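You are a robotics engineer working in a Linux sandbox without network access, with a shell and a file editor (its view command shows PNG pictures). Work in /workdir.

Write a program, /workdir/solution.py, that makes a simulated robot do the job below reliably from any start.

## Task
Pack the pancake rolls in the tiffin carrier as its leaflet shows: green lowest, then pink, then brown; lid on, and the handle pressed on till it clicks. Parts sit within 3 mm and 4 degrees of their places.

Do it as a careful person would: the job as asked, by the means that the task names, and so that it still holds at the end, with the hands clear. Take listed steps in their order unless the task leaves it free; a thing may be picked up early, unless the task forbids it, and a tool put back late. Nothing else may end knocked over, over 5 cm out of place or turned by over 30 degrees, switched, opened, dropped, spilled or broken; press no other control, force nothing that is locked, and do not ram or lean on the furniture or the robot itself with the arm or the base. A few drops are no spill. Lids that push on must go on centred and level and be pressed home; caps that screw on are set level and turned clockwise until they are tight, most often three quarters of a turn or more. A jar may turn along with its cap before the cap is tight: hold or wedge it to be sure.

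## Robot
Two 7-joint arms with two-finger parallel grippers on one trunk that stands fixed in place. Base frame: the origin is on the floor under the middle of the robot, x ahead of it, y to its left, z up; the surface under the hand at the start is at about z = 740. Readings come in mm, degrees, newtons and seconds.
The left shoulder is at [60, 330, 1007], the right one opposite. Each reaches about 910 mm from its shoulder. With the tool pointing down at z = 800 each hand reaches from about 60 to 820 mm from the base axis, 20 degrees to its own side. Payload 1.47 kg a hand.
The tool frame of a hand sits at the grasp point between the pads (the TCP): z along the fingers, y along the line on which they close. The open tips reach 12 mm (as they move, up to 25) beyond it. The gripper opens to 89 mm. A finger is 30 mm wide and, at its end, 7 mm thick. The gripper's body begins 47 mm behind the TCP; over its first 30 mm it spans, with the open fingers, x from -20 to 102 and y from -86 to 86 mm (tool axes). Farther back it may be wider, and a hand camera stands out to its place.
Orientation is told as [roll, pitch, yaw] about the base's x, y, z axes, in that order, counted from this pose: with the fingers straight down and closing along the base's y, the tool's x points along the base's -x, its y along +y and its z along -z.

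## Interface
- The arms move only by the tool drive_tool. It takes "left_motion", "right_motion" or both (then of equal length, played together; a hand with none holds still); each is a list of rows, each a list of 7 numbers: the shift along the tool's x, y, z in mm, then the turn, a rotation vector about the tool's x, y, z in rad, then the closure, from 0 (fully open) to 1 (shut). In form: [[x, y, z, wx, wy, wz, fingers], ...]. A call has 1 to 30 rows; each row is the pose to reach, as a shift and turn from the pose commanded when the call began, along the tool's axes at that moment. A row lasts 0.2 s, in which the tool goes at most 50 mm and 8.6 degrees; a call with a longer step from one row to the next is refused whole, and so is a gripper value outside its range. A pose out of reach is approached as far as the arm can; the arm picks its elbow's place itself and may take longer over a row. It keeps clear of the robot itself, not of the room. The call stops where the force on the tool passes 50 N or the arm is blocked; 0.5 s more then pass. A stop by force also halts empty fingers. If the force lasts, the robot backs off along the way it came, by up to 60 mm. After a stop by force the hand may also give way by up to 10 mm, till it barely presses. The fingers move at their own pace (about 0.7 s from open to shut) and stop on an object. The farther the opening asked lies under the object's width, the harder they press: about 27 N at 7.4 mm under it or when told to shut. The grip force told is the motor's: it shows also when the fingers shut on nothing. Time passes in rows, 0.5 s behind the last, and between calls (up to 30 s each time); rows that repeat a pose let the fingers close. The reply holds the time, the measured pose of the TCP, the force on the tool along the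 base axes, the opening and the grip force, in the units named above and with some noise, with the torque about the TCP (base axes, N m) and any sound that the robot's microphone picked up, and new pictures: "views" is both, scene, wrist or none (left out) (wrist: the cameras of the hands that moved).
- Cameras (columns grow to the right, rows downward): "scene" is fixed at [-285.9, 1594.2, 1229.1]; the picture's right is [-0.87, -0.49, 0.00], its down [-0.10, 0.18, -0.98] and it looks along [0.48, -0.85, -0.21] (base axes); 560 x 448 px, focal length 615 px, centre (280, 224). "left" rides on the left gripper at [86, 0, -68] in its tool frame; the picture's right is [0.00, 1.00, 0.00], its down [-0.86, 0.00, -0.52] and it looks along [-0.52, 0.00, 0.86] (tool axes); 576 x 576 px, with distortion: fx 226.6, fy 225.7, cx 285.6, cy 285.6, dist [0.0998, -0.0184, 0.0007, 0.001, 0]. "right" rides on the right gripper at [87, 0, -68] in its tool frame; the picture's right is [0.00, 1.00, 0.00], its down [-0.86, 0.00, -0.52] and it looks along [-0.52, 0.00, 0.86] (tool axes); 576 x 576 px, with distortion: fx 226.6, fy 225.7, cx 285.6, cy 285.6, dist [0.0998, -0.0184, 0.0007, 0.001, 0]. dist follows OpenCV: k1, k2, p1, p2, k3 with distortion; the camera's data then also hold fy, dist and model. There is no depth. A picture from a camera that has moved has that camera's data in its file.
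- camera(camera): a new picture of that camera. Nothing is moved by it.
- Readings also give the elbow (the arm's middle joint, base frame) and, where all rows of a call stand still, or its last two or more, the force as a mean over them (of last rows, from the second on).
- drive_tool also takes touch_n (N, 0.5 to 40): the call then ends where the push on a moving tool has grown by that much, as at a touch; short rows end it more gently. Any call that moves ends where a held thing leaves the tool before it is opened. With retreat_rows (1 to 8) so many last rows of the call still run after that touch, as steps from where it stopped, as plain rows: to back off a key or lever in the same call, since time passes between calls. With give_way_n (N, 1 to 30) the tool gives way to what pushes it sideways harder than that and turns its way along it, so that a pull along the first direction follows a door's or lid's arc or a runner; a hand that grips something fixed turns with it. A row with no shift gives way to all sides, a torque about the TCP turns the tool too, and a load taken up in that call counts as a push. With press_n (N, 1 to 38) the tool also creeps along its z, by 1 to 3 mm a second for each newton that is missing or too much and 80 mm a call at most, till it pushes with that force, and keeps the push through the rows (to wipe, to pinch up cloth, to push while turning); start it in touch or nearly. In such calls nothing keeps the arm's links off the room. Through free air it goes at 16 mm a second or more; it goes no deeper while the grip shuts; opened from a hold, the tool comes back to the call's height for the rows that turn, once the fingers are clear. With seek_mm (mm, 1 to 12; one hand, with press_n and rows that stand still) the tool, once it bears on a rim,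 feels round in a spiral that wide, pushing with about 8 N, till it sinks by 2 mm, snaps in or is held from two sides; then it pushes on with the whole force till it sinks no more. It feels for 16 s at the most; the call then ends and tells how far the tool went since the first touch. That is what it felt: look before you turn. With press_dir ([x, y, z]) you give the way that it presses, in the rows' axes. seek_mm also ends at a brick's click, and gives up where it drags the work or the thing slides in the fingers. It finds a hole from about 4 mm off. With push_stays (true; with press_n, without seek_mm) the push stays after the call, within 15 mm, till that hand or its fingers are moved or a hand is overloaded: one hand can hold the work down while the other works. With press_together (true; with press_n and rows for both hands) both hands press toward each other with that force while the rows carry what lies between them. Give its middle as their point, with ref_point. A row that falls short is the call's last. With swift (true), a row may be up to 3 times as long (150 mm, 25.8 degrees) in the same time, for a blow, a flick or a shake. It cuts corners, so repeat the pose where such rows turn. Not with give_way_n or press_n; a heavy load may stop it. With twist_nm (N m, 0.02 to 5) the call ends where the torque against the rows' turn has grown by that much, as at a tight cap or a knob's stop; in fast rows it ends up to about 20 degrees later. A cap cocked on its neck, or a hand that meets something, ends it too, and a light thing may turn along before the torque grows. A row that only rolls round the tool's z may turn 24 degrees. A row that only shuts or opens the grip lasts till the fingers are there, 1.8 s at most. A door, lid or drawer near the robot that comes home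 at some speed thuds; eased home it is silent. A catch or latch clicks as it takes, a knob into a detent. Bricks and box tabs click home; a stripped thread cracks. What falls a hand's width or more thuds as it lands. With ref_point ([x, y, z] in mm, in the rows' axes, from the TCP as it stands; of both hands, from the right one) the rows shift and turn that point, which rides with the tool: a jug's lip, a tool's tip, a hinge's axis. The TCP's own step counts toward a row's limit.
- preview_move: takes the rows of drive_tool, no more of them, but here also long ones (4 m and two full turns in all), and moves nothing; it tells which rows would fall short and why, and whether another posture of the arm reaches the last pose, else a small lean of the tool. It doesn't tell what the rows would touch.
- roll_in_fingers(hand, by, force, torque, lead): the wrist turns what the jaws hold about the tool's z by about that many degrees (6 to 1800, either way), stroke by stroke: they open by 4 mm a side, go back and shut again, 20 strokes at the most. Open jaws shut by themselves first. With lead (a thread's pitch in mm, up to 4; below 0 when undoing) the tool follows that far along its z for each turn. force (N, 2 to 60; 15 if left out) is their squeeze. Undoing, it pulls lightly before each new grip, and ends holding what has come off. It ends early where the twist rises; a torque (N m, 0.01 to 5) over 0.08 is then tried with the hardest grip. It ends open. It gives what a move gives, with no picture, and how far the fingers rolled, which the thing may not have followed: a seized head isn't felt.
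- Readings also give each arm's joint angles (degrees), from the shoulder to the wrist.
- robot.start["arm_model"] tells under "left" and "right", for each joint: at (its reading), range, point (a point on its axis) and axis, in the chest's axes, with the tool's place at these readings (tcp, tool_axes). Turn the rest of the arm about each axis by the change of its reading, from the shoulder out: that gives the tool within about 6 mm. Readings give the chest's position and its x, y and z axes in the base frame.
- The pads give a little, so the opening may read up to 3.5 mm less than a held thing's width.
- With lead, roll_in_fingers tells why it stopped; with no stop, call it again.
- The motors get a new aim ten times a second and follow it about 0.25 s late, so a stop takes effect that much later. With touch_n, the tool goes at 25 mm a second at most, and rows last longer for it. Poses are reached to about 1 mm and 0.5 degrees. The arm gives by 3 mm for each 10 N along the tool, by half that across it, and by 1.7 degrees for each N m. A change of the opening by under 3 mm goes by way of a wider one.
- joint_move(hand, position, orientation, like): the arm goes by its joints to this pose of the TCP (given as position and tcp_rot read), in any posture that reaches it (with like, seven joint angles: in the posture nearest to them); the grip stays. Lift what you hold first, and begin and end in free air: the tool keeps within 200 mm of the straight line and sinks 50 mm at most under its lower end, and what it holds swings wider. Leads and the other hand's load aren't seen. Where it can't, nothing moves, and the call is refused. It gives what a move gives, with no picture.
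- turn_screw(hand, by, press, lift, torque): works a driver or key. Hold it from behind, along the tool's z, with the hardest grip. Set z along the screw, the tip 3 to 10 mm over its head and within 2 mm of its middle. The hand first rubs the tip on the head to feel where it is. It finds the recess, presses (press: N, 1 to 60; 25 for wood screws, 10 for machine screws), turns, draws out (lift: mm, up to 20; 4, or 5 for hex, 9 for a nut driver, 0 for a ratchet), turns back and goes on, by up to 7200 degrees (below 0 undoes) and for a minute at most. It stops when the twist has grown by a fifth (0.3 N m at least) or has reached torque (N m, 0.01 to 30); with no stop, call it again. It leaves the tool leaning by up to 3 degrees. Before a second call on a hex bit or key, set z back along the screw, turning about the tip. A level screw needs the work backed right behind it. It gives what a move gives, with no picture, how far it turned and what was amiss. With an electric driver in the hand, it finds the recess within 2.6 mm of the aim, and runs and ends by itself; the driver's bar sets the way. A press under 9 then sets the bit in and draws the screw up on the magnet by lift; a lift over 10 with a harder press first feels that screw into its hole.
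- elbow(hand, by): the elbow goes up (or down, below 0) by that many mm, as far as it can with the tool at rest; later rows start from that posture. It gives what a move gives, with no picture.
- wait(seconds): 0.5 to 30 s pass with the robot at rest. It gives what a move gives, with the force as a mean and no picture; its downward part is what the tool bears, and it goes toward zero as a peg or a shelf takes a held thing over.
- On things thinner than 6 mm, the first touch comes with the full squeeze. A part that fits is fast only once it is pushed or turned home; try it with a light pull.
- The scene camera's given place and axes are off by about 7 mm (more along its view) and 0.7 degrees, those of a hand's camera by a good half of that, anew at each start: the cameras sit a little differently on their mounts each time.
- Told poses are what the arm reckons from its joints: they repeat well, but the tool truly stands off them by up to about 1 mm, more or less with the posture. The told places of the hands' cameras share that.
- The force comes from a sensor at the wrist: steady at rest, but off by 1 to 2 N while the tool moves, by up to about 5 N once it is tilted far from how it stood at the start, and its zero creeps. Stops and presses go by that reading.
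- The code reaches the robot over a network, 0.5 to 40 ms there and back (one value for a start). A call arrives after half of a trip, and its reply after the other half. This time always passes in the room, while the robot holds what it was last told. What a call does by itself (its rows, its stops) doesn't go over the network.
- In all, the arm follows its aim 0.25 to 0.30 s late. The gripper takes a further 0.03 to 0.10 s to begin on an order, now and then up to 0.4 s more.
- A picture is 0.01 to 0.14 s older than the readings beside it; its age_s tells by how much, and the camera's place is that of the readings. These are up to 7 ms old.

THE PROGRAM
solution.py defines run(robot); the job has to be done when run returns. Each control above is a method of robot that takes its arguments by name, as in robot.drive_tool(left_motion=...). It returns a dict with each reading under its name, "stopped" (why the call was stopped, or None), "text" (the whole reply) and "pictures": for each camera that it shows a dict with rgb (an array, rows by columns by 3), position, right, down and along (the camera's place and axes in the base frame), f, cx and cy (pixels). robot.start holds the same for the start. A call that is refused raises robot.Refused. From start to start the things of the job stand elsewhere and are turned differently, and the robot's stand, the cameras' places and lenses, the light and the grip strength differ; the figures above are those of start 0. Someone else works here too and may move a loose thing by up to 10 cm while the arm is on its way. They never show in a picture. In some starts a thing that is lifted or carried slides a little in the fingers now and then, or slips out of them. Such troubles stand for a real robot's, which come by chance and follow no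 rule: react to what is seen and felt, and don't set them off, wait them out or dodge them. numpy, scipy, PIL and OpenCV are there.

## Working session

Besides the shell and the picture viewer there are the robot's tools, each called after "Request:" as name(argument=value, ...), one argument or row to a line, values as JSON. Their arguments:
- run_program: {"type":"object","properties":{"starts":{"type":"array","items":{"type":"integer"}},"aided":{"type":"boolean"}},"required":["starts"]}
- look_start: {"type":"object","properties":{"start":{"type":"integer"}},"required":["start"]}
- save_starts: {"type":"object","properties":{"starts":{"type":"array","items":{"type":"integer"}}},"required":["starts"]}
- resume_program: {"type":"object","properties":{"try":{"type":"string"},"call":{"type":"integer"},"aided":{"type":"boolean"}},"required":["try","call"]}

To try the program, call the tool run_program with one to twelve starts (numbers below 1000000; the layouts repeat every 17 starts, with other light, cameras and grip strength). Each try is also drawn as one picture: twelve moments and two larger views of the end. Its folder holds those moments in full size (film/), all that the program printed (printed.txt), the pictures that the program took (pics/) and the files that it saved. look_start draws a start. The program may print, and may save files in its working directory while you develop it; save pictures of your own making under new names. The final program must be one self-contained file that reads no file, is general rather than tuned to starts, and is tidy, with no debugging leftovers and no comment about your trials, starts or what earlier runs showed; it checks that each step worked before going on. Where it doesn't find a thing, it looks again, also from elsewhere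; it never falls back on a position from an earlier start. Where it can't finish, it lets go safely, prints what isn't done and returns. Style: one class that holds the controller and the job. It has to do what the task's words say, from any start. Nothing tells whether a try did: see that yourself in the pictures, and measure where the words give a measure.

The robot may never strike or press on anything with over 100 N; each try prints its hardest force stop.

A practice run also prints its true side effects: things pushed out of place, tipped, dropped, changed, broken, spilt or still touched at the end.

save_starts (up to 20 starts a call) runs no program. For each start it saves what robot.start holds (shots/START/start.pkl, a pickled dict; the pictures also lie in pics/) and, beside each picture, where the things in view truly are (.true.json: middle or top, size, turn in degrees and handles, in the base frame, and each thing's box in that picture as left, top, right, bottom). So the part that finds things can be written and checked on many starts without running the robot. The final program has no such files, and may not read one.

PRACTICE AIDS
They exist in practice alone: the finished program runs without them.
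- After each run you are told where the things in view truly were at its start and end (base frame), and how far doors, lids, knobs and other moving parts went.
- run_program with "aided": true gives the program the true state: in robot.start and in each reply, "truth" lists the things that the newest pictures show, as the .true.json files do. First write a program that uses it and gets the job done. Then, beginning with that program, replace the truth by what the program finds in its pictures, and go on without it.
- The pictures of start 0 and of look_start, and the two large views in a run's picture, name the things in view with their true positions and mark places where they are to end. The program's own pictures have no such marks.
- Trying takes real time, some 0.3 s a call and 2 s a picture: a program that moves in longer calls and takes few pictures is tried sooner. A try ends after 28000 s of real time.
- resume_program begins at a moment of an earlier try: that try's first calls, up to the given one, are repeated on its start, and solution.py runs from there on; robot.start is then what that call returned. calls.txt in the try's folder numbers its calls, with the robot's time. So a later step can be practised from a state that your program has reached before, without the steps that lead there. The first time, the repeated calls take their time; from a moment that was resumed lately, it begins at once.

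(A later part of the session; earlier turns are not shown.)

```bash
cd /workdir; cat src/10_head.py src/20_parts.py src/30_core.py
```

```text
"""Packs pancake rolls into a tiffin carrier with two arms and their hand cameras.

The leaflet's order is kept: tin, three green rolls, tin, three pink, tin, three brown, lid, handle.
Lengths are in mm, angles in degrees, forces in N, and poses are 4 x 4 matrices in the base frame.
"""
import itertools
from contextlib import suppress
from functools import lru_cache, partial
from types import SimpleNamespace

import cv2
import numpy as np
from numpy.linalg import inv, norm
from scipy.optimize import least_squares
from scipy.spatial.transform import Rotation

# The robot.
SIDE = {"left": 1, "right": -1}
SHOULDER = {hand: np.array([60.0, 330.0 * side, 1007.0]) for hand, side in SIDE.items()}
PARKED = {hand: np.array([340.0, 360.0 * side, 1047.0]) for hand, side in SIDE.items()}
OTHER = {"left": "right", "right": "left"}
FINGERS_DOWN = np.diag([-1.0, 1.0, -1.0])
FULL_OPENING = 89.0
CAMERA_IN_TOOL = np.array([86.0, 0.0, -68.0])
UPPER_ARM, FOREARM, WRIST_OFFSET, HAND_LENGTH = 298.0, 351.0, 76.0, 247.0
ELBOW_SWING = 33.0
HOVER, RETREAT = 60.0, 40.0
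UP = np.array([0.0, 0.0, 1.0])

# The room, counted from the table's far right corner.
TABLE_Z = 740.0
WALL_GAP = 8.0
SHELF_DEPTH, SHELF_HEIGHT = 180.0, 485.0

# The parts. A part's x axis is its long one. Its origin is under its middle, but a roll's is in its middle.
TRAY_FLOOR = 4.0
BASE_HEIGHT = 5.0
POST_RADIUS = 80.8
POST_HEIGHT = 180.0
TIN_HEIGHT = 45.0
TIN_FLOOR = 4.0
LUG_HEIGHT = 33.5
BEDS, BED_PITCH = (-1, 1, 0), 42.0
ROLL_MIDDLE = 12.0
TOUCHING_OPENING = 26.5
ASTRIDE_OPENINGS = (21, 18)
LID_PLUG = 7.0
GRIP_HEIGHT = 58.5
SOCKET_DEPTH = 18.0
LEAFLET_LEAN = 24.0
OVER_POSTS = TABLE_Z + POST_HEIGHT + 12
LAYERS = ("green", "pink", "brown")
DRIFT_ALLOWED = {"tin": 1.4, "lid": 2.2}

# How far a believed pose may be off, along and about a part's own axes.
RESTING = (8, 8, 1, 0.3, 0.3, 8)
LOOSE = (4, 4, 3, 3, 3, 4)
FALLEN = (8, 8, 10, 10, 10, 8)
ROLLED = (8, 8, 10, 0.5, 12, 8)
PINCHED = (4, 0.5, 2, 0.3, 0.3, 0.2)

# How many pixels to either side of an outline its edges are sought, round by round.
SEARCH = (12, 8, 5, 3, 2, 2)
WIDE_SEARCH = (18, 12, 8, 5, 3, 2)

# The places of the table that are searched.
MAP_STEP = 2.5
MAP = np.stack(np.mgrid[180:1150:MAP_STEP, -750:700:MAP_STEP, 0:1][..., 0], axis=-1)


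def pose_of(position=(0, 0, 0), rotation=None, yaw=0.0):
    pose = np.eye(4)
    pose[:3, :3] = Rotation.from_euler("z", yaw, degrees=True).as_matrix() if rotation is None else rotation
    pose[:3, 3] = position
    return pose


def nudge(vector):
    """The pose made of a shift and a rotation vector."""
    return pose_of(vector[:3], Rotation.from_rotvec(vector[3:], degrees=True).as_matrix())


def shifted(pose, offset):
    return pose_of(pose[:3, 3] + offset, pose[:3, :3])


def backed_off(tool, distance):
    return shifted(tool, -distance * tool[:3, 2])


def upright(pose):
    return pose_of(pose[:3, 3], yaw=yaw_of(pose))


def among(thing, things):
    return any(thing is other for other in things)


def apply(pose, points):
    return np.asarray(points, float) @ pose[:3, :3].T + pose[:3, 3]


def unit(vectors):
    return vectors / np.maximum(norm(vectors, axis=-1, keepdims=True), 1e-9)


def wrap(angle, period=360.0):
    return (angle + period / 2) % period - period / 2


def bearing(vector):
    return np.degrees(np.arctan2(vector[1], vector[0]))


def angle_between(first, second):
    return np.degrees(np.arccos(np.clip(unit(first) @ unit(second), -1, 1)))


def yaw_of(pose):
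    return bearing(pose[:, 0])


def tilt_of(pose):
    return angle_between(pose[:3, 2], UP)


def gap(first, second):
    """Distance and angle between two poses."""
    turn = Rotation.from_matrix(first[:3, :3].T @ second[:3, :3])
    return norm(first[:3, 3] - second[:3, 3]), np.degrees(turn.magnitude())


def attitude(azimuth, lean=0.0, tilt=0.0):
    """Tool axes with the camera toward the azimuth, the hand leant to the left of it and tilted away from it."""
    return Rotation.from_euler("ZXY", [azimuth + 180, lean, tilt], degrees=True).as_matrix() @ FINGERS_DOWN


def ring(radius, z, count=72):
    angles = np.linspace(0, 2 * np.pi, count, endpoint=False)
    return np.c_[radius * np.cos(angles), radius * np.sin(angles), np.full(count, z)]


def block(*values):
    """All combinations of the values, one in each row."""
    return np.array(list(itertools.product(*values)), float)


def fingertip(opening):
    """How far the fingertips reach beyond the TCP."""
    return np.sqrt(55.0 ** 2 - (opening / 2 - 9) ** 2) - 29.8


@lru_cache(maxsize=None)
def hand_shape(opening):
    """Points on each convex piece of a hand, in the tool frame. A piece joins two sections (x, x, y, y, z)."""
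    y, tip = opening / 2, fingertip(opening)
    finger = [((-13, 13, y, y + 6.5, tip), (-15.5, 15.5, y, y + 7, tip - 3), 5),
              ((-15.5, 15.5, y, y + 7, tip - 3), (-15.5, 15.5, y, y + 7, tip - 40), 7),
              ((-9, 9, y + 7, y + 13.5, tip - 11), (-9, 9, y + 7, y + 13.5, tip - 45), 7),
              ((-15, 15, y + 3, y + 17.5, tip - 42), (-15, 15, 13, 28, -70), 9),
              ((-6, 6, y + 10, y + 18, tip - 49), (-6, 6, y + 20, y + 51, tip - 69), 9),
              ((-6, 6, y + 20, y + 51, tip - 69), (-6, 6, 40, 55, -80), 13)]
    body = [((-24, 28, -52, 52, -52), (-37, 37, -48, 48, -150), 14),
            ((-58, -35, -17, 17, -82), (-58, -35, -17, 17, -120), 14),
            ((72, 104, -14, 14, -66), (72, 108, -14, 14, -100), 14),
            ((70, 82, -6, 6, -88), (35, 45, -6, 6, -127), 14),
            ((-40, 40, -50, 50, -150), (-48, 48, -48, 48, -295), 18)]

    def surface(first, last, step):
        first, last = np.array(first, float), np.array(last, float)
        extent = np.maximum(first[[1, 3]] - first[[0, 2]], last[[1, 3]] - last[[0, 2]])
        grid = block(*(np.linspace(0, 1, int(size / step) + 2) for size in (*extent, abs(last - first).max())))
        u, v, w = grid[((grid == 0) | (grid == 1)).any(axis=1)].T
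        x0, x1, y0, y1, z = (first + np.outer(w, last - first)).T
        return np.c_[x0 + u * (x1 - x0), y0 + v * (y1 - y0), z]

    fingers = [surface(*piece) * [1, side, 1] for piece in finger for side in (1, -1)]
    return SimpleNamespace(fingers=fingers, points=np.vstack(fingers + [surface(*piece) for piece in body]))


def project(view, points):
    """Pixels of base-frame points. Those outside the lens's field land off the picture."""
    local = (np.asarray(points, float) - view.camera[:3, 3]) @ view.camera[:3, :3]
    flat = local[..., :2] / np.maximum(local[..., 2:], 1e-6)
    flat = flat / np.maximum(norm(flat, axis=-1, keepdims=True) / 2.0, 1.0)
    x, y = flat[..., 0], flat[..., 1]
    k1, k2, p1, p2, k3 = view.distortion
    r2 = x * x + y * y
    radial = 1 + r2 * (k1 + r2 * (k2 + r2 * k3))
    bent = np.stack([x * radial + 2 * p1 * x * y + p2 * (r2 + 2 * x * x),
                     y * radial + 2 * p2 * x * y + p1 * (r2 + 2 * y * y)], axis=-1)
    return bent * view.lens[[0, 1], [0, 1]] + view.lens[:2, 2]


def sight_lines(view, pixels):
    """Directions of pixels in the camera's own axes."""
    pixels = np.asarray(pixels, float).reshape(-1, 1, 2)
    flat = cv2.undistortPointsIter(pixels, view.lens, view.distortion, None, None, (3, 30, 1e-4)).reshape(-1, 2)
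    return unit(np.c_[flat, np.ones(len(flat))])


def on_level(view, pixels, z):
    """The points at height z that the pixels show."""
    lines, eye = sight_lines(view, pixels) @ view.camera[:3, :3].T, view.camera[:3, 3]
    return eye + lines * (z - eye[2]) / np.minimum(lines[:, 2:], -0.02)


def sample(image, pixels):
    """Image values at pixels, and zero outside of it."""
    grid = np.asarray(pixels, np.float32).reshape(len(pixels), -1, 2)
    return cv2.remap(image, grid, None, cv2.INTER_LINEAR).reshape(pixels.shape[:-1] + image.shape[2:])


def in_picture(view, points):
    """Which base-frame points lie in a view and beside the hand."""
    return sample(view.free, project(view, points)) > 0.99


def blur(image, sigma):
    return cv2.GaussianBlur(image, (0, 0), sigma)


def sureness(contrast):
    """From 0 to 1, how surely a contrast is an edge rather than grain."""
    return contrast ** 2 / (contrast ** 2 + 0.07 ** 2)


def lathe(*profile):
    return np.vstack([ring(radius, z, 48) for radius, z in profile])


def roll_skin():
    section = ring(1, 0, 32)[:, :2]
    section = np.sign(section) * abs(section) ** 0.86 * [13.0, 12.3]
    profile = ((27.4, 1.0), (33.0, 0.9), (35.7, 0.7), (37.0, 0.4))
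    return np.vstack([np.c_[np.full(32, end * x), section * scale] for x, scale in profile for end in (1, -1)])


def both(points, colour="", thickness=0.0):
    """An outline and its twin across the middle of the part."""
    return [(np.multiply(points, [side, side, 1]), colour, thickness) for side in (1, -1)]


def part(patch, solids, outlines, count=1, stance=(0, 0, 0, 0, 0, 0), falls=(), openings=None):
    """The model of a kind of part.

    patch: colour, height and size (or diameter) of what shows best from above.
    solids: spans of |x|, |y| and z (or of radius and z) and the rounding of the blocks that it is made of.
    outlines: points, colour and thickness of the convex pieces whose edges show in pictures.
    stance: its pose at rest, from the floor under the patch.
    falls: other poses in which it may lie after a fall.
    openings: of the fingers, to go round it, to hold it, as they then read, and to let it go.
    """
    skin = np.vstack([points for points, _, _ in outlines])
    radius = max(norm([xs[1], ys[1] if ys else 0, zs[1]]) for xs, ys, zs, _ in solids)
    corners = np.vstack([block((-xs[1], xs[1]), (-(ys or xs)[1], (ys or xs)[1]), zs) for xs, ys, zs, _ in solids])
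    return SimpleNamespace(patch=patch, solids=solids, outlines=outlines, count=count, openings=openings, skin=skin,
                           radius=radius, corners=corners, stance=nudge(stance), falls=[nudge(fall) for fall in falls])


def tray(length, width, colour):
    x, y = length / 2, width / 2
    return part(patch=(colour, 8, (length, width)),
                solids=[((-x, x), (-y, y), (-20, TRAY_FLOOR), 0), ((x - 8, x), (-y, y), (0, 12), 2),
                        ((-x, x), (y - 8, y), (0, 12), 2)],
                outlines=[(block((-x, x), (-y, y), [11]), colour, 0)])


WOODEN_GRIP = lathe((8.3, -44.7), (10.3, -42.6), (10.3, 42.6), (8.3, 44.7))[:, ::-1] + GRIP_HEIGHT * UP
PROPPED = [(0, 0, 17, *tilt) for tilt in ring(14, 0, 6)]

PARTS = {
    "red tray": tray(360, 350, "red"),
    "white tray": tray(320, 310, "grey"),
    "frame": part(
        patch=("grey", BASE_HEIGHT, (140,)),
        solids=[((-70, 70), None, (0, BASE_HEIGHT), 0), ((79, 82.6), (-8, 8), (0, POST_HEIGHT), 0)],
        outlines=[(ring(70.5, BASE_HEIGHT), "grey", 0), *both(block((70, 82.5), (-8, 8), [4]), "grey"),
                  *both(np.vstack([block((79.5, 82.4), (-8, 8), (0, 172)), block((80, 82), (-3, 3), [POST_HEIGHT])]))]),
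    "leaflet": part(
        patch=("grey", 5, (420, 40)), stance=(0, -15, 0, -LEAFLET_LEAN, 0, 0),
        solids=[((-210, 210), (-6, 6), (0, 297), 0)],
        outlines=[(block(x, [-6], z), "", 0) for x, z in (((-210, 210), [0]), ([-210], (0, 120)), ([210], (0, 120)))]),
    "tin": part(
        count=3, patch=("leaf", TIN_FLOOR + 3, (126,)), falls=PROPPED, openings=(24, 0, 6, 16),
        solids=[((-68, 68), None, (0, TIN_FLOOR), 0), ((68.4, 71.4), None, (0, TIN_HEIGHT), 1),
                ((70, 87), (10.5, 13.2), (LUG_HEIGHT, 41), 0), ((84.2, 87), (-13.2, 13.2), (LUG_HEIGHT, 41), 0),
                ((16.5, 25.5), (-51, 51), (1, 12), 4.4)],
        outlines=[(ring(70.1, 43.8), "dark", 1.2), (ring(70.1, 43.8), "light", -1.2),
                  (ring(65.2, TIN_FLOOR), "leaf", 0),
                  *both(block((70.5, 87), (-13.2, 13.2), [41])), *both(block((70.8, 84.4), (-10.6, 10.6), [41]))]),
    "lid": part(
        patch=("black", 30, (25,)), falls=PROPPED, openings=(45, 0, 25, 40),
        solids=[((-73.5, 73.5), None, (4, 11), 3), ((-12, 12), None, (0, 36), 2)],
        outlines=[(ring(71.8, 11.5), "light", 0), (ring(72, 9), "dark", 1.3),
                  (lathe((12, 21.5), (12, 35), (10.5, 36)), "dark", 0)]),
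    "handle": part(
        patch=("brown", GRIP_HEIGHT, (90, 20)), openings=(42, 0, 20.5, 38),
        falls=[(0, 0, 13, 93, 0, 0), (0, 0, 13, -93, 0, 0)],
        solids=[((-45, 45), (-10, 10), (48.5, 68.5), 9), ((74.7, 86.3), (-12.3, 12.3), (0, 22), 0),
                ((40, 62), (-3, 3), (54, 61.5), 3), ((65, 73), (-3, 3), (44, 52), 3), ((76, 84), (-3, 3), (20, 42), 3)],
        outlines=[(WOODEN_GRIP, "brown", 0), *both([[57.5, 0, GRIP_HEIGHT], [81, 0, 37.4]], thickness=3.1),
                  *both(block((74.8, 86), (-12.2, 12.2), (0, 22)))]),
    **{colour: part(
        count=3, patch=(colour, 14, (75, 28)), stance=(0, 0, ROLL_MIDDLE, 0, 0, 0), openings=(36, 24.4, 24.8, 29.2),
        solids=[((-37.5, 37.5), (-13.5, 13.5), (-12, 12), 11)],
        outlines=[(roll_skin(), colour, 0)]) for colour in LAYERS},
}

# Strokes of the shut fingertips in a roll's frame: the places and attitudes at which they may start, how far they rise
# after feeling the floor, and their way. One pushes a roll along. The other grazes its top, to turn it till it lies
# flat.
PUSHING = SimpleNamespace(
    starts=block((-57, -63), [0], [14], (0, 90, 180, 270), (0, 15, -15, 30, -30), (-15, 0, 20, 40)),
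    rise=0, way=(50, 0, 0))
FLATTENING = SimpleNamespace(
    starts=block([0], [-36], [0], (90, 270), (0, 25, -25), [0]),
    rise=2 * ROLL_MIDDLE + 1, way=(0, 76, 0))

# Spans of log(red / green), log(blue / green) and log(brightness), counted from the table's own.
COLOURS = {
    "table": ((-0.14, 0.09), (-0.16, 0.09), (-1.6, 1)),
    "grey": ((0.11, 0.33), (0.0, 0.3), (-0.9, 2)),
    "black": ((-0.2, 0.35), (0.05, 0.5), (-5, -0.9)),
    "red": ((0.8, 2), (-0.3, 0.2), (-2.5, 1)),
    "leaf": ((-0.9, -0.03), (-0.9, -0.16), (-2.8, -0.2)),
    "green": ((-0.7, 0.1), (-2, -0.4), (-1.3, 1)),
    "pink": ((0.42, 1.2), (0.18, 0.6), (-1.6, 1)),
    "brown": ((0.33, 0.9), (-0.5, 0.14), (-2.6, 0.5)),
}


def distance_to(thing, points):
    """Signed distances from base-frame points to a part."""
    x, y, z = np.moveaxis((points - thing.pose[:3, 3]) @ thing.pose[:3, :3], -1, 0)
    nearest = np.inf
    for xs, ys, zs, rounding in PARTS[thing.kind].solids:
        spans = ((abs(x), xs), (abs(y), ys), (z, zs)) if ys else ((np.hypot(x, y), xs), (z, zs))
        beyond = np.array([np.maximum(low - value, value - high) + rounding for value, (low, high) in spans])
        nearest = np.minimum(nearest, norm(beyond.clip(0), axis=0) + beyond.max(axis=0).clip(None, 0) - rounding)
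    return nearest


def silhouette(points, eye, spacing):
    """Points along the outline of a convex piece as an eye sees it, with tangents and outward normals."""
    ahead = unit(points.mean(axis=0) - eye)
    right = unit(np.cross(ahead, [0.6, 0.8, 0.01]))
    flat = (points - eye) @ np.c_[right, np.cross(ahead, right)] / ((points - eye) @ ahead).clip(1)[:, None]
< truncated lines 349-351 >
...is=1))
    along = np.arange(spacing / 2, ends[-1], spacing)
    index = np.searchsorted(ends, along)
    tangents = unit(sides[index])
    outline = corners[index] + sides[index] - tangents * (ends[index] - along)[:, None]
    return outline, tangents, unit(np.cross(tangents, outline - eye))


@lru_cache(maxsize=None)
def grips(kind, cramped=False):
    """The ways to hold a part: the tool's pose in the part's frame, and how awkward that is."""
    def grip(point, azimuth, lean, tilt, depth, penalty=0.0):
        axes = attitude(azimuth, lean, tilt)
        return (pose_of(point + axes[:, 2] * (depth - fingertip(PARTS[kind].openings[2])), axes),
                ((tilt - 14) / 28) ** 2 + (lean / 22) ** 2 + penalty)

    def roll_grip(azimuth, lean, tilt, shallow=0, off_middle=0):
        """The fingertips stay just off the floor, and what they cover of the roll's axis is centred."""
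        depth = min(3.0, 11.5 - shallow - abs(lean) * 0.36 - abs(tilt) * 0.22)
        covered = np.clip(depth / np.tan(np.radians(abs(tilt) + 0.1)), -8, 15.5)
        ahead = (np.sign(tilt) * (15.5 - covered) / 2 + off_middle) * np.cos(np.radians(azimuth))
        return grip([ahead, 0, 0], azimuth, lean, tilt, depth, (shallow / 5) ** 2 + abs(off_middle) / 10)

    if kind == "tin":
        return [grip([0, 69.5 * side, TIN_HEIGHT - 12], azimuth, 0, tilt, 12, 0.3 * (tilt < 10))
                for side, azimuth, tilt in block((1, -1), (0, 180), (-12, -4, 4, 19, 28, 35))]
    if kind == "lid":
        return [grip(27 * UP, azimuth, 0, tilt, 7 - tilt / 8)
                for azimuth, tilt in block(range(0, 360, 20), (5, 15, 25, 35, 45))]
    if kind == "handle":
        leans = [*range(-40, 41, 10), *((-110, -95, -80, 80, 95, 110) if cramped else ())]
        return [grip(GRIP_HEIGHT * UP, azimuth, lean, tilt, 12 if abs(lean) < 45 else 2.5)
                for azimuth, lean, tilt in block((0, 180), leans, range(-15, 36, 10))]
    if cramped:
        ways = block((0, 180), range(-20, 21, 5), range(-24, 49, 12), (0, 3.5, 7), (-12, 0, 12))
        return [roll_grip(*way) for way in ways if abs(way[1]) * 0.36 + way[3] < 11]
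    leans, tilts = (-18, -15, -7, 0, 7, 15, 18), (-22, -10, 0, 10, 19, 25, 31, 37)
    return [roll_grip(*way) for way in block((0, 180), leans, tilts)]


class TiffinPacker:
    """The controller of both arms and the packing job.

    One hand works at a time while the other is parked. An attempt that goes wrong raises RuntimeError and is made anew.
    """

    def __init__(self, robot):
        self.robot = robot
        self.state = robot.start
        self.hand = "left"
        self.opening = {hand: FULL_OPENING for hand in SIDE}
        self.mount = {hand: np.eye(4) for hand in SIDE}
        self.table_colour = {}
        self.on_table = np.zeros(MAP.shape[:2], bool)
        self.corner = MAP[-1, 0] + TABLE_Z * UP
        self.things = [SimpleNamespace(kind=kind, pose=None) for kind in PARTS for _ in range(PARTS[kind].count)]
        self.frame = self.of_kind("frame")[0]
        self.stack = [self.frame]
        self.packed_rolls = []
        self.load = None
        self.in_hand = np.eye(4)
        self.errands = []
        self.unchecked = None
        self.attempts = {hand: [] for hand in SIDE}
        self.eased = []
        self.tumbled = []
        self.sounds = []

    def of_kind(self, kind):
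        return [thing for thing in self.things if thing.kind == kind]

    def others(self, *these):
        """The parts whose places are known, but for these."""
        return [thing for thing in self.things if thing.pose is not None and not among(thing, these)]

    # ---------------------------------------------------------------- moving

    @property
    def tool(self):
        """The measured pose of the working hand."""
        turn = Rotation.from_euler("xyz", self.reading("tcp_rot"), degrees=True)
        return pose_of(self.reading("position"), turn.as_matrix() @ FINGERS_DOWN)

    def reading(self, name):
        return self.state[f"{self.hand}_{name}"]

    def drive(self, poses, **options):
        """Plays one row for each pose, and tells why the call stopped, if it did."""
        back, closure = inv(self.tool), 1 - self.opening[self.hand] / FULL_OPENING
        steps = [back @ pose for pose in poses]
        rows = [np.r_[step[:3, 3], Rotation.from_matrix(step[:3, :3]).as_rotvec(), closure].tolist() for step in steps]
        self.state = self.robot.drive_tool(**{f"{self.hand}_motion": rows}, **options)
        self.sounds += [line for line in self.state["text"].splitlines() if line.startswith("heard")]
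        if self.load:
            self.load.pose = self.tool @ self.in_hand
        return self.state["stopped"]

    def coordinates(self, pose):
        """Position and attitude angles, with the azimuth counted so that the wrist never crosses its end stop."""
        azimuth, lean, tilt = Rotation.from_matrix(pose[:3, :3] @ FINGERS_DOWN).as_euler("ZXY", degrees=True)
        ahead = bearing(pose[:3, 3] - SHOULDER[self.hand]) + 15 * SIDE[self.hand]
        return np.r_[pose[:3, 3], ahead + wrap(azimuth - 180 - ahead), lean, tilt]

    def between(self, waypoints, step):
        """Poses along straight legs, a row apart."""
        poses = []
        for start, end in zip(waypoints, waypoints[1:]):
            start, end = self.coordinates(start), self.coordinates(end)
            change = abs(end - start)
            count = int(np.ceil(max(norm(change[:3]) / step, (change[3] + norm(change[4:])) / 7.5)))
            poses += [pose_of(at[:3], attitude(*at[3:])) for at in np.linspace(start, end, count + 1)[1:]]
        return poses

    def move(self, *waypoints, step=35.0, **options):
        """Goes straight through the waypoints, and tells why it stopped short, if it did."""
        poses = self.between([self.tool, *waypoints], step) + [waypoints[-1]]
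        while poses:
            count = self.mind_elbow(poses[:30]) if step > 20 else 30
            stopped = self.drive(poses[:count], **options)
            if stopped and "left the tool" in stopped and not self.load:
                return self.move(*waypoints, step=step, **options)
            if stopped:
                return stopped
            poses = poses[count:]
        return None

    def links(self, joints):
        """A point on each joint's axis, the axes and the tool's pose, for joint angles of the working arm."""
        model, points, axes = self.robot.start["arm_model"][self.hand], [], []
        link = pose_of(self.robot.start["chest position"])
        for angle, point, axis in zip(np.subtract(joints, model["at"]), model["point"], model["axis"]):
            points.append(apply(link, point))
            axes.append(link[:3, :3] @ axis)
            turn = Rotation.from_rotvec(np.multiply(axis, angle), degrees=True).as_matrix()
            link = link @ pose_of(point - turn @ point, turn)
        return np.array(points), np.array(axes), link @ pose_of(model["tcp"], np.transpose(model["tool_axes"]))

    def swing(self, joints):
        """How far the elbow is swung inward, and how far it has to rise to get nearer to its usual swing."""
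        shoulder, _, _, elbow, wrist, _, _ = self.links(joints)[0]
        inward = unit(np.cross(wrist - shoulder, UP))
        upward = unit(np.cross(inward, wrist - shoulder))
        offset = [(elbow - shoulder) @ upward, (elbow - shoulder) @ inward * SIDE[self.hand]]
        wanted = np.radians(ELBOW_SWING) if offset[1] > 0 else 0.0
        return bearing(offset), (norm(offset) * np.cos(wanted) - offset[0]) * upward[2]

    def mind_elbow(self, poses):
        """Keeps the elbow inward, off the side wall. Tells through how many of the poses it will stay there."""
        swing, rise = self.swing(self.reading("joint angles"))
        if abs(swing - ELBOW_SWING) > 10 and abs(rise) > 5:
            self.state = self.robot.elbow(hand=self.hand, by=float(rise))
        joints = np.array(self.reading("joint angles"), float)
        allowed = max(18.0, abs(self.swing(joints)[0] - ELBOW_SWING) + 4)
        for count, pose in enumerate(poses):
            points, axes, tool = self.links(joints)
            miss = np.r_[(pose - tool)[:3, 3], Rotation.from_matrix(pose[:3, :3] @ tool[:3, :3].T).as_rotvec()]
            jacobian = np.c_[np.cross(axes, tool[:3, 3] - points), axes].T
            joints += np.degrees(np.linalg.pinv(jacobian) @ miss)
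            if abs(self.swing(joints)[0] - ELBOW_SWING) > allowed:
                return max(count, 1)
        return len(poses)

    def set_opening(self, opening, rows=5):
        """Moves the fingers alone, and gives them so many rows to come to rest."""
        self.opening[self.hand] = opening
        for _ in range(3):
            if not self.drive([self.tool] * rows):
                return

    @staticmethod
    def arm_at(tool, hand):
        """Where the elbow, the wrist and the back of the hand are for a pose of the tool."""
        axis, shoulder, swing = tool[:3, 2], SHOULDER[hand], np.radians(ELBOW_SWING * SIDE[hand])
        back, elbow = tool[:3, 3] - HAND_LENGTH * axis, shoulder + [50, -120 * SIDE[hand], 120]
        for _ in range(2):
            wrist = back - WRIST_OFFSET * unit(back - elbow - axis * ((back - elbow) @ axis))
            span, out = norm(wrist - shoulder), unit(wrist - shoulder)
            bend = np.arccos(np.clip((UPPER_ARM ** 2 + span ** 2 - FOREARM ** 2) / (2 * UPPER_ARM * span), -1, 1))
            aside = unit(np.cos(swing) * (UP - out * out[2]) + np.sin(swing) * np.array([out[1], -out[0], 0]))
            elbow = shoulder + UPPER_ARM * (np.cos(bend) * out + np.sin(bend) * aside)
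        return elbow, wrist, back

    def strain(self, tool, hand):
        """How hard a pose is for an arm while the other is parked: zero when easy, and one at the limit."""
        elbow, wrist, back = self.arm_at(tool, hand)
        span, forearm = norm(wrist - SHOULDER[hand]), wrist - elbow
        twist = angle_between(back - wrist, tool[:3, 0])
        kink = np.degrees(np.arctan2(unit(back - wrist) @ forearm, tool[:3, 2] @ forearm))
        roll = angle_between(np.cross(forearm, tool[:3, 2]), np.cross(forearm, -UP))
        apart = norm((np.array([tool[:3, 3], back]) - PARKED[OTHER[hand]] - [30, 0, 0])[:, :2], axis=1).min()
        return max(0.0, (span - 590) / 50, (330 - span) / 70, (twist - 100) / 50, (40 - kink) / 25, (roll - 80) / 30,
                   (105 - tilt_of(tool)) / 10, (320 - apart) / 100)

    def room_for(self, points, *ignored):
        """The least distance from points to the table, the walls, the shelf and the parts, up to 40 mm."""
        x, y, z = (points - self.corner).T
        shelf = np.hypot((-SHELF_DEPTH - x).clip(0), (SHELF_HEIGHT - z).clip(0))
        least = min(40.0, z.min(), WALL_GAP - x.max(), WALL_GAP + y.min(), shelf.min() - 10)
        for thing in self.others(*ignored):
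            corners = apply(thing.pose, PARTS[thing.kind].corners)
            low, high = corners.min(axis=0) - abs(least), corners.max(axis=0) + abs(least)
            near = points[points[:, 2] < high[2]]
            near = near[((near > low) & (near < high)).all(axis=1)]
            if len(near):
                least = min(least, distance_to(thing, near).min())
        return least

    def hand_points(self, tools, hand, opening, stride=1):
        """Points on the hand and under the forearm, at each of the poses."""
        points = []
        for tool in tools:
            elbow, wrist, _ = self.arm_at(tool, hand)
            forearm = np.linspace(wrist, elbow, 8)[:, None] + 55 * np.vstack([np.eye(3), -np.eye(3)])
            points += [apply(tool, hand_shape(round(opening)).points[::stride]), forearm.reshape(-1, 3)]
        return np.vstack(points)

    def free_room(self, tools):
        """The room that the working hand and its load have at these poses; negative if one is out of reach."""
        strain = max(self.strain(tool, self.hand) for tool in tools)
        if strain > 1.2:
            return -100 * strain
        opening = max(self.opening[self.hand], self.reading("grip_width"))
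        load = [apply(tool @ self.in_hand, PARTS[self.load.kind].skin[::2]) for tool in tools] if self.load else []
        return self.room_for(np.vstack([self.hand_points(tools, self.hand, opening, 3), *load]), self.load)

    def headroom(self, tool):
        """How far the hand and its load are above the posts at a pose."""
        points = [hand_shape(round(self.opening[self.hand])).points]
        points += [apply(self.in_hand, PARTS[self.load.kind].skin)] if self.load else []
        return apply(tool, np.vstack(points))[:, 2].min() - OVER_POSTS

    def arches(self, start, goal):
        """Ways over the posts, the shortest first. In the later ones the hand points straight down while it turns."""
        def raised(pose, extra, pull):
            inward = unit((SHOULDER[self.hand] - pose[:3, 3]) * [1, 1, 0])
            return shifted(pose, max(extra - self.headroom(pose), 0) * UP + pull * inward)

        def plumb(pose):
            return pose_of(pose[:3, 3], attitude(self.coordinates(pose)[3]))

        for outset, arrival in (([start], [goal]), ([start, plumb(start)], [plumb(goal), goal])):
            for extra, first, second in sorted(block((0, 40), (0, 40, 80), (0, 40, 80)), key=sum):
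                yield ([raised(pose, extra, first) for pose in outset]
                       + [raised(pose, extra, second) for pose in arrival])

    def travel(self, goal):
        """Goes to a pose by an arch over the posts, wherever they may stand by now, and feels its way down."""
        start, best, most = self.tool, None, -np.inf
        wanted = min(15.0, self.free_room([start]) - 2, self.free_room([goal]) - 2)
        for arch in self.arches(start, goal):
            room = self.free_room(self.between([start, *arch, goal], 25) + [goal])
            if room > most + 1:
                best, most = arch, room
            if room >= wanted:
                break
        if most < min(wanted, 1.0):
            raise RuntimeError("the hand has no clear way")
        if self.headroom(goal) > -5:
            stopped = self.move(*best, goal)
        else:
            stopped = self.move(*best) or self.move(goal, step=25, touch_n=3)
        if stopped or gap(self.tool, goal)[0] > 8:
            raise RuntimeError("the hand was stopped on its way")

    def park(self):
        self.travel(pose_of(PARKED[self.hand], attitude(0)))

    def work_with(self, hand):
        if hand != self.hand:
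            self.park()
            self.hand = hand

    def unwind(self):
        """Brings the arm by its joints into a posture with the elbow inward and the camera in front."""
        self.state = self.robot.joint_move(hand=self.hand, position=[540, 240 * SIDE[self.hand], TABLE_Z + 340],
                                           orientation=[0, 0, 180], like=[-91, -16, 92, 97, 16, 82, 0])
        self.park()
```

```bash
cd /workdir; cat src/75_adjust.py src/80_job.py; cat dev.py | head -120; cat x7.py
```

```text
    # ---------------------------------------------------------------- putting parts right

    def hover(self, hand, tool, opening, thing):
        """Brings a hand to a pose over a part, and tells whether that is still there."""
        self.work_with(hand)
        self.opening[hand] = opening
        self.travel(tool)
        return self.still_there(thing, self.look())

    def centre_top(self):
        """Shifts the top tin or the lid, within its play, onto the frame's axis.

        Each further shift starts where the hand last let go, so that the errors of arm and camera cancel.
        """
        top = self.stack[-1]
        cost, hand, grip = self.takes(top)[0]
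        if cost == np.inf:
            raise RuntimeError(f"no hand gets at the {top.kind}")
        tool = top.pose @ grip
        self.attempts[hand].append(tool)
        for _ in range(3):
            shift = -self.drift()
            if not self.hover(hand, backed_off(tool, HOVER), self.opening_for(top), top):
                raise RuntimeError("the carrier has been moved")
            if self.move(tool, step=5, touch_n=3) or not self.close_on(top):
                self.move(backed_off(tool, HOVER), step=10)
                raise RuntimeError(f"the fingers missed the {top.kind}")
            self.load, self.in_hand, seat = top, inv(grip), shifted(top.pose, shift)
            self.move(shifted(tool, 2 * UP), shifted(tool, shift + 2 * UP), step=1, touch_n=4)
            for _ in range(2):
                self.move(shifted(tool, shift), step=1, touch_n=4)
            tool = shifted(self.tool, (tool - self.tool)[2, 3] * UP)
            self.let_go(seat)
            self.locate_carrier(tool[:3, :3])
            if norm(self.drift()) < 0.7 * DRIFT_ALLOWED[top.kind]:
                return

    def astray(self, roll, bed):
        """Whether a roll lies noticeably off its seat, counted from the tin or from the frame."""
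        seats = self.seats(roll.kind, bed)
        centred = [shifted(seat, -self.drift()) for seat in seats]
        return max(self.misfit(roll, seats), self.misfit(roll, centred)) > 0.75

    def ease_roll(self, roll, bed, opening):
        """Rests the fingertips astride a roll that lies a little off its seat, and slides it there."""
        def just_over(grip):
            fingers = np.vstack(hand_shape(opening).fingers)
            tools = (backed_off(roll.pose @ grip, distance) for distance in np.arange(0, HOVER, 0.5))
            return next(tool for tool in tools if distance_to(roll, apply(tool, fingers)).min() > 0)

        def slid(tool, share=1.0):
            seat = min(self.seats(roll.kind, bed), key=lambda seat: gap(seat, roll.pose)[1])
            shift = ((seat - roll.pose)[:3, 3] - self.drift() / 2) * [share, share, 0]
            return pose_of(roll.pose[:3, 3] + shift, seat[:3, :3]) @ inv(upright(roll.pose)) @ tool

        def cost(way):
            hand, tool, release = way
            coming = [shifted(tool, -3 * UP), backed_off(tool, 20), backed_off(tool, HOVER)]
            before, after = (self.difficulty(hand, tools, release, roll, 2.0) for tools in (coming, [slid(tool)]))
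            return 2 * norm(tool[:2, 2]) + before + min(after, 5) - 0.6 * release

        releases = opening + np.array([0, 3.5, 7])
        ways = itertools.product(SIDE, [just_over(grip) for grip, _ in grips(roll.kind)], releases)
        hand, tool, release = way = min(ways, key=cost)
        if cost(way) == np.inf:
            raise RuntimeError(f"no hand gets at the {roll.kind}")
        tool = shifted(tool, 3.5 * UP)
        for share in (1.0, 0.7, 0.7):
            if not self.hover(hand, backed_off(tool, HOVER), opening, roll):
                raise RuntimeError("the carrier has been moved")
            goal = slid(tool, share)
            if not self.move(tool, step=3, touch_n=2.5) and self.press_lightly(force=1.8, depth=11, goal=goal):
                tool = goal
            self.set_opening(release)
            self.move(shifted(self.tool, 4 * UP), backed_off(tool, HOVER), step=10)
            if not (self.confirm(roll, self.locate_carrier()) and self.astray(roll, bed)):
                return

    def stroke(self, roll, strokes):
        """Draws the shut fingertips past a roll by the handiest of the strokes. Tells whether one has room."""
        def plan(hand, sign, x, y, z, azimuth, lean, tilt):
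            axes = attitude(yaw_of(ground) + azimuth, lean, tilt)
            tips = np.vstack(hand_shape(0).fingers[:2]) @ axes.T
            first = pose_of(apply(ground, [x * sign, y * sign, z]) - [*tips.mean(axis=0)[:2], tips[:, 2].min()], axes)
            way = ground[:3, :3] @ strokes.way * sign
            cost = self.difficulty(hand, [first, shifted(first, HOVER * UP)], 0, None, 2.0)
            if cost == np.inf or self.room_for(np.vstack([core + unit(way) * far for far in (18, 35)]), *rolls) < 7:
                return np.inf, hand, first, way
            tools = [shifted(first, strokes.rise * UP + way * share) for share in (0.33, 0.67, 1)]
            cost += self.difficulty(hand, tools, 0, roll, 3.0) + self.repeats(hand, first) + 2 * norm(axes[:2, 2])
            return cost + 3 * unit(way) @ unit((self.frame.pose - ground)[:3, 3]), hand, first, way

        ground = pose_of(np.r_[roll.pose[:2, 3], self.floor_under(roll.pose[:3, 3])], yaw=yaw_of(roll.pose))
        core = apply(ground, block(range(-24, 25, 8), [0], [ROLL_MIDDLE]))
        rolls = [thing for thing in self.things if thing.kind in LAYERS]
        plans = [plan(hand, sign, *start) for hand in SIDE for sign in (1, -1) for start in strokes.starts]
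        cost, hand, first, way = min(plans, key=lambda plan: plan[0])
        if cost == np.inf:
            return False
        self.attempts[hand].append(first)
        if not self.hover(hand, shifted(first, HOVER * UP), 0, roll):
            self.search(roll)
            raise RuntimeError(f"the {roll.kind} has been moved")
        drop = ground[2, 3] - self.floor_under(first[:3, 3])
        clear = not self.move(shifted(first, bool(strokes.rise) * (3 - drop) * UP), step=5, touch_n=3)
        if clear and strokes.rise:
            clear = self.press_lightly(force=1, depth=9)
            self.move(shifted(self.tool, (drop + strokes.rise) * UP), step=10)
        if clear:
            self.move(shifted(self.tool, way), step=3, touch_n=5)
        self.move(shifted(self.tool, 30 * UP), step=10)
        self.search(roll)
        return True

    def press_lightly(self, force, depth, goal=None):
        """Goes down step by step till the force at rest has grown so much, and keeps it so on the way to a goal.

        Tells whether the force was met within the depth.
        """
        way = [self.tool] + ([] if goal is None else self.between([self.tool, goal], 1.0))
        down, pushes = 0.0, []
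        while way and abs(down) < depth and len(pushes) < 50:
            self.drive([shifted(way[0], -down * UP)] * 3)
            pushes.append(self.reading("ft_force")[2])
            excess = pushes[-1] - pushes[0] - force
            down += np.clip(0.4 - 0.7 * excess, -0.6, 0.6)
            if excess > 0:
                way.pop(0)
        return not way

    # ---------------------------------------------------------------- the job

    def loose(self, kind):
        """The parts of a kind that are not packed yet."""
        return [thing for thing in self.of_kind(kind) if not among(thing, self.stack + self.packed_rolls)]

    def move_aside(self, thing):
        """Takes a part to lay it on a free spot. A roll with no room for the fingers is pushed clear first."""
        cost, hand, grip = self.best_grip(thing, self.free_seats(thing), cramped=True)
        if cost < np.inf:
            self.pick_up(thing, hand, grip, self.put_aside)
        elif thing.kind not in LAYERS or not self.stroke(thing, PUSHING):
            raise LookupError(f"no hand can take the {thing.kind}")

    def lay_flat(self):
        """Strokes a fallen roll, which may lie on its side. With no room for that and a try left, it is moved."""
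        roll = self.tumbled.pop()
        if self.stroke(roll, FLATTENING):
            self.tumbled.clear()
        elif self.tumbled:
            with suppress(LookupError):
                self.move_aside(roll)

    def fetch(self, thing, plan, errand):
        """Picks a part up as planned. Where no grip would get it to its seat, it is laid elsewhere first."""
        cost, hand, grip = plan
        if cost < np.inf:
            self.pick_up(thing, hand, grip, errand)
        else:
            self.move_aside(thing)

    def hemmed_in(self):
        """A loose part that would be hard to take once all the tins are stacked beside it, if there is one."""
        near = [thing for thing in self.others() if thing.kind in (*LAYERS, "handle")
                and not self.in_carrier(thing.pose) and gap(thing.pose, self.frame.pose)[0] < 220]
        heights = BASE_HEIGHT + TIN_HEIGHT * np.arange(len(LAYERS))
        self.things += [SimpleNamespace(kind="tin", pose=shifted(self.frame.pose, height * UP)) for height in heights]
        hard = next((thing for thing in near if self.takes(thing)[0][0] > 4), None)
        del self.things[-len(heights):]
        return hard

    @staticmethod
    def misfit(thing, seats):
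        """How far a part is off the nearest of the seats, as a share of what the task allows."""
        seat = min(seats, key=lambda seat: gap(thing.pose, seat)[1])
        angle = tilt_of(thing.pose) if thing.kind == "lid" else gap(thing.pose, seat)[1]
        return max(norm((thing.pose - seat)[:2, 3]) / 3, angle / 4)

    def add_part(self, kind):
        """Tells whether a tin, the lid or the handle is seen to be on. If not, one is fetched."""
        if self.unchecked:
            thing, self.unchecked = self.stack.pop(), None
            if kind == "handle" or self.misfit(thing, self.seats(kind)) < 1.1:
                self.stack.append(thing)
                return True
        thing = min(self.loose(kind), key=lambda thing: (
            not self.in_carrier(thing.pose), tilt_of(thing.pose) < 5, norm(thing.pose[:2, 3])))
        if kind == "tin" and (neighbour := self.hemmed_in()):
            self.move_aside(neighbour)
        else:
            errand = {"tin": self.thread_tin, "lid": self.set_lid, "handle": self.press_handle}[kind]
            self.fetch(thing, self.best_grip(thing, self.seats(kind)), errand)
        return False

    def bedded(self, colour, views):
        """The rolls that lie in the top tin, each with its misfit and its nearest bed."""
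        def nearest(roll):
            return min((self.misfit(roll, self.seats(colour, bed)), bed) for bed in BEDS)

        rolls = [roll for roll in self.loose(colour) if self.in_carrier(roll.pose)]
        for roll in rolls:
            if not self.confirm(roll, views) or nearest(roll)[0] > 6:
                self.search(roll)
        return [(roll, *nearest(roll)) for roll in rolls if nearest(roll)[0] < 6]

    def fetch_roll(self, rolls, beds):
        """Fetches a roll for the first of the beds, chosen so that the others are easy to fill with the rest."""
        def cost(order):
            return not self.in_carrier(rolls[order[0]].pose), sum(min(plans[pair][0], 30) for pair in zip(order, beds))

        plans = {(index, bed): self.best_grip(roll, self.seats(roll.kind, bed))
                 for index, roll in enumerate(rolls) for bed in beds}
        first = min(itertools.permutations(range(len(rolls))), key=cost)[0]
        self.fetch(rolls[first], plans[first, beds[0]], partial(self.lay_roll, beds[0]))

    def add_rolls(self, colour, views):
        """Tells whether three rolls are seen to lie right in the top tin. If not, one is eased or fetched."""
        right = {}
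        for roll, misfit, bed in self.bedded(colour, views):
            openings = ASTRIDE_OPENINGS[self.eased.count((colour, bed)):]
            if openings and self.astray(roll, bed):
                self.eased.append((colour, bed))
                self.ease_roll(roll, bed, openings[0])
                return False
            if misfit < 1:
                right[bed] = roll
            elif misfit < 1.5 and self.takes(roll)[0][0] > 4:
                print(f"Not quite done: a {colour} roll stays a little off its seat.")
                right[bed] = roll
        beds = [bed for bed in BEDS if bed not in right]
        if not beds:
            self.packed_rolls += right.values()
        elif 0 in right:
            self.move_aside(right[0])
        else:
            self.fetch_roll([roll for roll in self.loose(colour) if not among(roll, right.values())], beds)
        return not beds

    def advance(self, kind):
        """Looks at the carrier, and tells whether a step of the leaflet is done. If not, its next piece is begun."""
        views, level = self.locate_carrier(), len(self.stack)
        off_centre = norm(self.drift()) > DRIFT_ALLOWED.get(self.stack[-1].kind, np.inf)
        if off_centre and not self.unchecked and self.eased.count(level) < 2:
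            self.eased.append(level)
            self.centre_top()
            return False
        return self.add_rolls(kind, views) if kind in LAYERS else self.add_part(kind)

    def complete(self, kind):
        """Works at one step of the leaflet till it is seen to be done."""
        for _ in range(40):
            try:
                self.take_stock()
                if self.load:
                    errand = self.errands.pop() if self.errands else self.put_aside
                    errand()
                elif self.tumbled:
                    self.lay_flat()
                elif self.advance(kind):
                    return
            except (RuntimeError, self.robot.Refused) as mishap:
                print(f"Once more: {mishap}.")
        raise LookupError("too many attempts went wrong")

    def withdraw(self):
        """Sets down what the hand still holds, on a free spot or else right where it is, and clears the hand."""
        troubles = (RuntimeError, LookupError, self.robot.Refused)
        with suppress(*troubles):
            if self.load:
                self.put_aside()
        with suppress(*troubles):
            if self.load:
                self.lower(shifted(self.load.pose, (TABLE_Z - self.load.pose[2, 3]) * UP), beyond=0, force=2)
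                self.let_go(self.load.pose)
            self.park()

    def pack(self):
        steps = [kind for colour in LAYERS for kind in ("tin", colour)] + ["lid", "handle"]
        try:
            self.survey()
            while steps:
                self.complete(steps[0])
                steps.pop(0)
            print("The carrier is packed.")
        except (RuntimeError, LookupError, self.robot.Refused) as reason:
            print(f"Not done: {', '.join(steps)} ({reason}).")
        self.withdraw()


def run(robot):
    TiffinPacker(robot).pack()


# ---- development hooks
import pickle, time, traceback, builtins, os
np.set_printoptions(precision=1, suppress=True, linewidth=200)
_N={'carrier frame':'frame','enamel tin':'tin','enamel lid':'lid','carrier handle':'handle','green pancake roll':'green','pink pancake roll':'pink','brown pancake roll':'brown'}
_LOG=open('log.txt','w'); _REC=[]; _SUM=[]
def _log(*a): print(*a,file=_LOG,flush=True)
class _Robot:
    def __init__(s,r): s.r=r; s.start=r.start; s.Refused=r.Refused; s.n=0; s.truth=[]; s.ey=0; s.t=0
    def __getattr__(s,name):
        def call(**k):
            s.n+=1; d=getattr(s.r,name)(**k); s.t=d.get('time',s.t)
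            if name=='camera': s.truth=d.get('truth') or []; return d
            h=k.get('hand') or ('left' if 'left_motion' in k else 'right'); s.ey=min(s.ey,d['right_elbow'][1]) if s.n>5 else 0
            ex=[l[:110] for l in d['text'].splitlines() if not l.startswith(('left_','right_','left joints','right joints','chest','time','truth'))]
            _log('     #%d t%.0f %s %s'%(s.n,s.t,name[:5],h[0]),len(k.get(h+'_motion',[])),{a:b for a,b in k.items() if 'motion' not in a and a!='hand'} or '',np.array(d[h+'_position']),np.array(d[h+'_tcp_rot']),'F',np.array(d[h+'_ft_force']),'w',d[h+'_grip_width'],d[h+'_grip_force'],'J',np.array(d[h+'_joint angles']).astype(int),ex or '')
            return d
        return call
def _err(p,th):
    c=[t for t in p.robot.truth if _N.get(t['name'])==th.kind]
    if not c or th.pose is None: return ''
    mid=apply(th.pose,[0,0,{'tin':22.5,'lid':18,'handle':34.3,'frame':90}.get(th.kind,0)])
    t=min(c,key=lambda t:norm(t['centre']-mid))
    return 'err %s yaw %.1f tilt %.1f/%s'%(mid-t['centre'],0 if th.kind=='lid' else wrap(yaw_of(th.pose)-t['yaw'],180),tilt_of(th.pose),t['tilt'])
def _state(p):
    T=p.robot.truth; f=[t for t in T if t['name']=='carrier frame']
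    if not f: return ''
    F=pose_of([*f[0]['centre'][:2],0],yaw=f[0]['yaw'])
    return 'frame %s %d '%(f[0]['centre'][:2],f[0]['yaw'])+' '.join('%s(%.1f,%.1f,%d|%d,%d)'%(_N[t['name']][:2],*apply(inv(F),t['centre']),0 if 'lid' in t['name'] else wrap(t['yaw']-f[0]['yaw'],90),t['tilt']) for t in sorted(T,key=lambda t:t['centre'][2]) if t['name'] in _N and t is not f[0] and norm(apply(inv(F),t['centre'])[:2])<75)
class Dev(TiffinPacker):
    def look(p):
        v=super().look(); v.n=p.robot.n
        _REC.append(dict(view=SimpleNamespace(**{k:x for k,x in vars(v).items() if k not in('rgb','free')}),truth=p.robot.truth,things=[(t.kind,t.pose) for t in p.things],load=next((i for i,t in enumerate(p.things) if t is p.load),None),mount=p.mount,colour=p.table_colour,corner=p.corner))
        _log('   #%d LOOK'%v.n,_state(p)); return v
    def fit(p,th,views,*a,**k):
        b=th.pose; r=super().fit(th,views,*a,**k)
        if p.quiet is not None: p.quiet.append(float(r)); return r
        _log('   fit',th.kind,[v.n for v in views],'sup %.2f'%r,th.pose[:3,3],'%.1f'%yaw_of(th.pose),'moved %.1f %.1f'%gap(b,th.pose),_err(p,th) if views[0].n==_REC[-1]['view'].n else ''); return r
    def still_there(p,th,v):
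        p.quiet=[]; r=super().still_there(th,v); q=p.quiet; p.quiet=None
        if q and (not r or max(q)<.5): _log('   still_there',th.kind,r,np.round(q,2).tolist())
        return r
    quiet=None
    def centre_log(p): _log('   drift',apply(inv(p.frame.pose),p.stack[-1].pose[:3,3]))
    def follow_carrier(p,views):
        r=super().follow_carrier(views); p.centre_log(); return r
    def misfit(p,th,seats):
        r=super().misfit(th,seats)
        if r<5: _log('   misfit',th.kind,'%.2f'%r,apply(inv(p.stack[-1].pose),th.pose[:3,3]))
        return r
def _trace(name):
    f=getattr(TiffinPacker,name)
    def g(p,*a,**k):
        _log('>',name,*[getattr(x,'kind',x if isinstance(x,(str,int,float)) else '') for x in a],p.coordinates(a[0].pose@a[2]) if name=='pick_up' else '')
        try: return f(p,*a,**k)
        except Exception as e:
            if not hasattr(e,'seen'): e.seen=1; _log('!!',name,repr(e)); _SUM.append('#%d %s'%(p.robot.n,str(e)[:70]))
            raise
    setattr(Dev,name,g)
for _n in 'survey complete add_part add_rolls pick_up search locate_carrier check_load put_aside lay_roll thread_tin set_lid press_handle let_go move_aside ease_roll lay_flat stroke centre_top'.split():
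    if hasattr(TiffinPacker,_n): _trace(_n)
def run(robot):
    p=Dev(_Robot(robot)); t0=time.process_time()
    try:
        p.pack()
        if 'extra' in globals(): extra(p)
    except Exception: _log(traceback.format_exc()); print(traceback.format_exc()[-600:])
    p.robot.camera(camera='scene'); _log('END',_state(p),_SUM,'calls',p.robot.n,'pics',len(_REC),'t',p.robot.t,'cpu %.0f'%(time.process_time()-t0),'elbow',p.robot.ey)
    pickle.dump(_REC,open('rec.pkl','wb'))

def _rows(p,openings):
    p.state=p.robot.drive_tool(**{p.hand+'_motion':[[0,0,0,0,0,0,1-o/89] for i,o in enumerate(openings)]}); p.opening[p.hand]=openings[-1]
    return p.state['stopped']
def _pack(p):
    p.survey()
    rolls=sorted([t for t in p.things if t.kind in LAYERS and t.pose is not None],key=lambda t:t.pose[1,3])
    k=int(abs(p.robot.start['left_position'][0]*10))
    names=['W1','O1','W2','O2','W1']
    rd=lambda: '%.1f/%.1f'%(p.reading('grip_width'),p.reading('grip_force'))
    def tr(th):
        p.robot.camera(camera=p.hand)
        c=[t for t in p.robot.truth if _N.get(t['name'])==th.kind]
        if not c: return 'none'
        t=min(c,key=lambda t:norm(t['centre']-p.tool[:3,3]))
        return 'T%s t%d'%(apply(inv(p.tool),t['centre']),t['tilt'])
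    for i,roll in enumerate(rolls):
        if not names: break
        name=names[0]
        def close_on(th):
            names.pop(0); out=[]; tool=p.tool
            if name[0]=='O':
                for j in range(6):
                    s0=_rows(p,[26.5]*(3 if name=='O2' else 7))
                    st=_rows(p,[24.4]*8); out.append(('!' if s0 else '')+rd()+('!' if st else ''))
            else:
                for j in range(2):
                    s=''
                    if name=='W1' and j==0: s+='c!' if _rows(p,[27.2]*5) else 'c'; s+=rd()+' '
                    _rows(p,[31]*2)
                    p.move(backed_off(tool,20),step=10)
                    _rows(p,[24.4]*4); f0=np.array(p.reading('ft_force')); s+=rd()+'>'
                    st=p.move(tool,step=2.5,touch_n=5); s+=rd()+('!' if st else '')
                    p.drive([tool]*3); s+=' '+rd()+' F%.1f d%.1f;'%(norm(p.reading('ft_force')-f0),gap(p.tool,tool)[0])
                    out.append(s)
                    p.move(shifted(tool,50*UP),step=12); out.append('L'+rd())
                    if j==1:
                        p.move(shifted(tool,150*UP),shifted(tool,[-60,0,150]),shifted(tool,150*UP),shifted(tool,50*UP),step=20); out.append(rd())
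                    out.append(tr(th))
                    p.move(shifted(tool,UP),step=8,touch_n=3)
            _rows(p,[36]*2)
            _log('RES',name,p.coordinates(tool)[4:].round(),' '.join(out)); p.move(backed_off(p.tool,60)); raise RuntimeError('done')
        p.close_on=close_on
        lean=(15,15,0,15,18)[(i+k)%5]
        opts=[t for t in p.takes(roll) if abs(abs(np.degrees(np.arcsin(t[2][2,1])))-lean)<1.5 and t[0]<7]
        if not opts: continue
        c,h,g=min(opts,key=lambda t:t[0]+3*(t[1]!='right')+abs(abs(t[2][0,2])-0.42)*4)
        try: p.pick_up(roll,h,g,None)
        except RuntimeError: pass
Dev.pack=_pack
```

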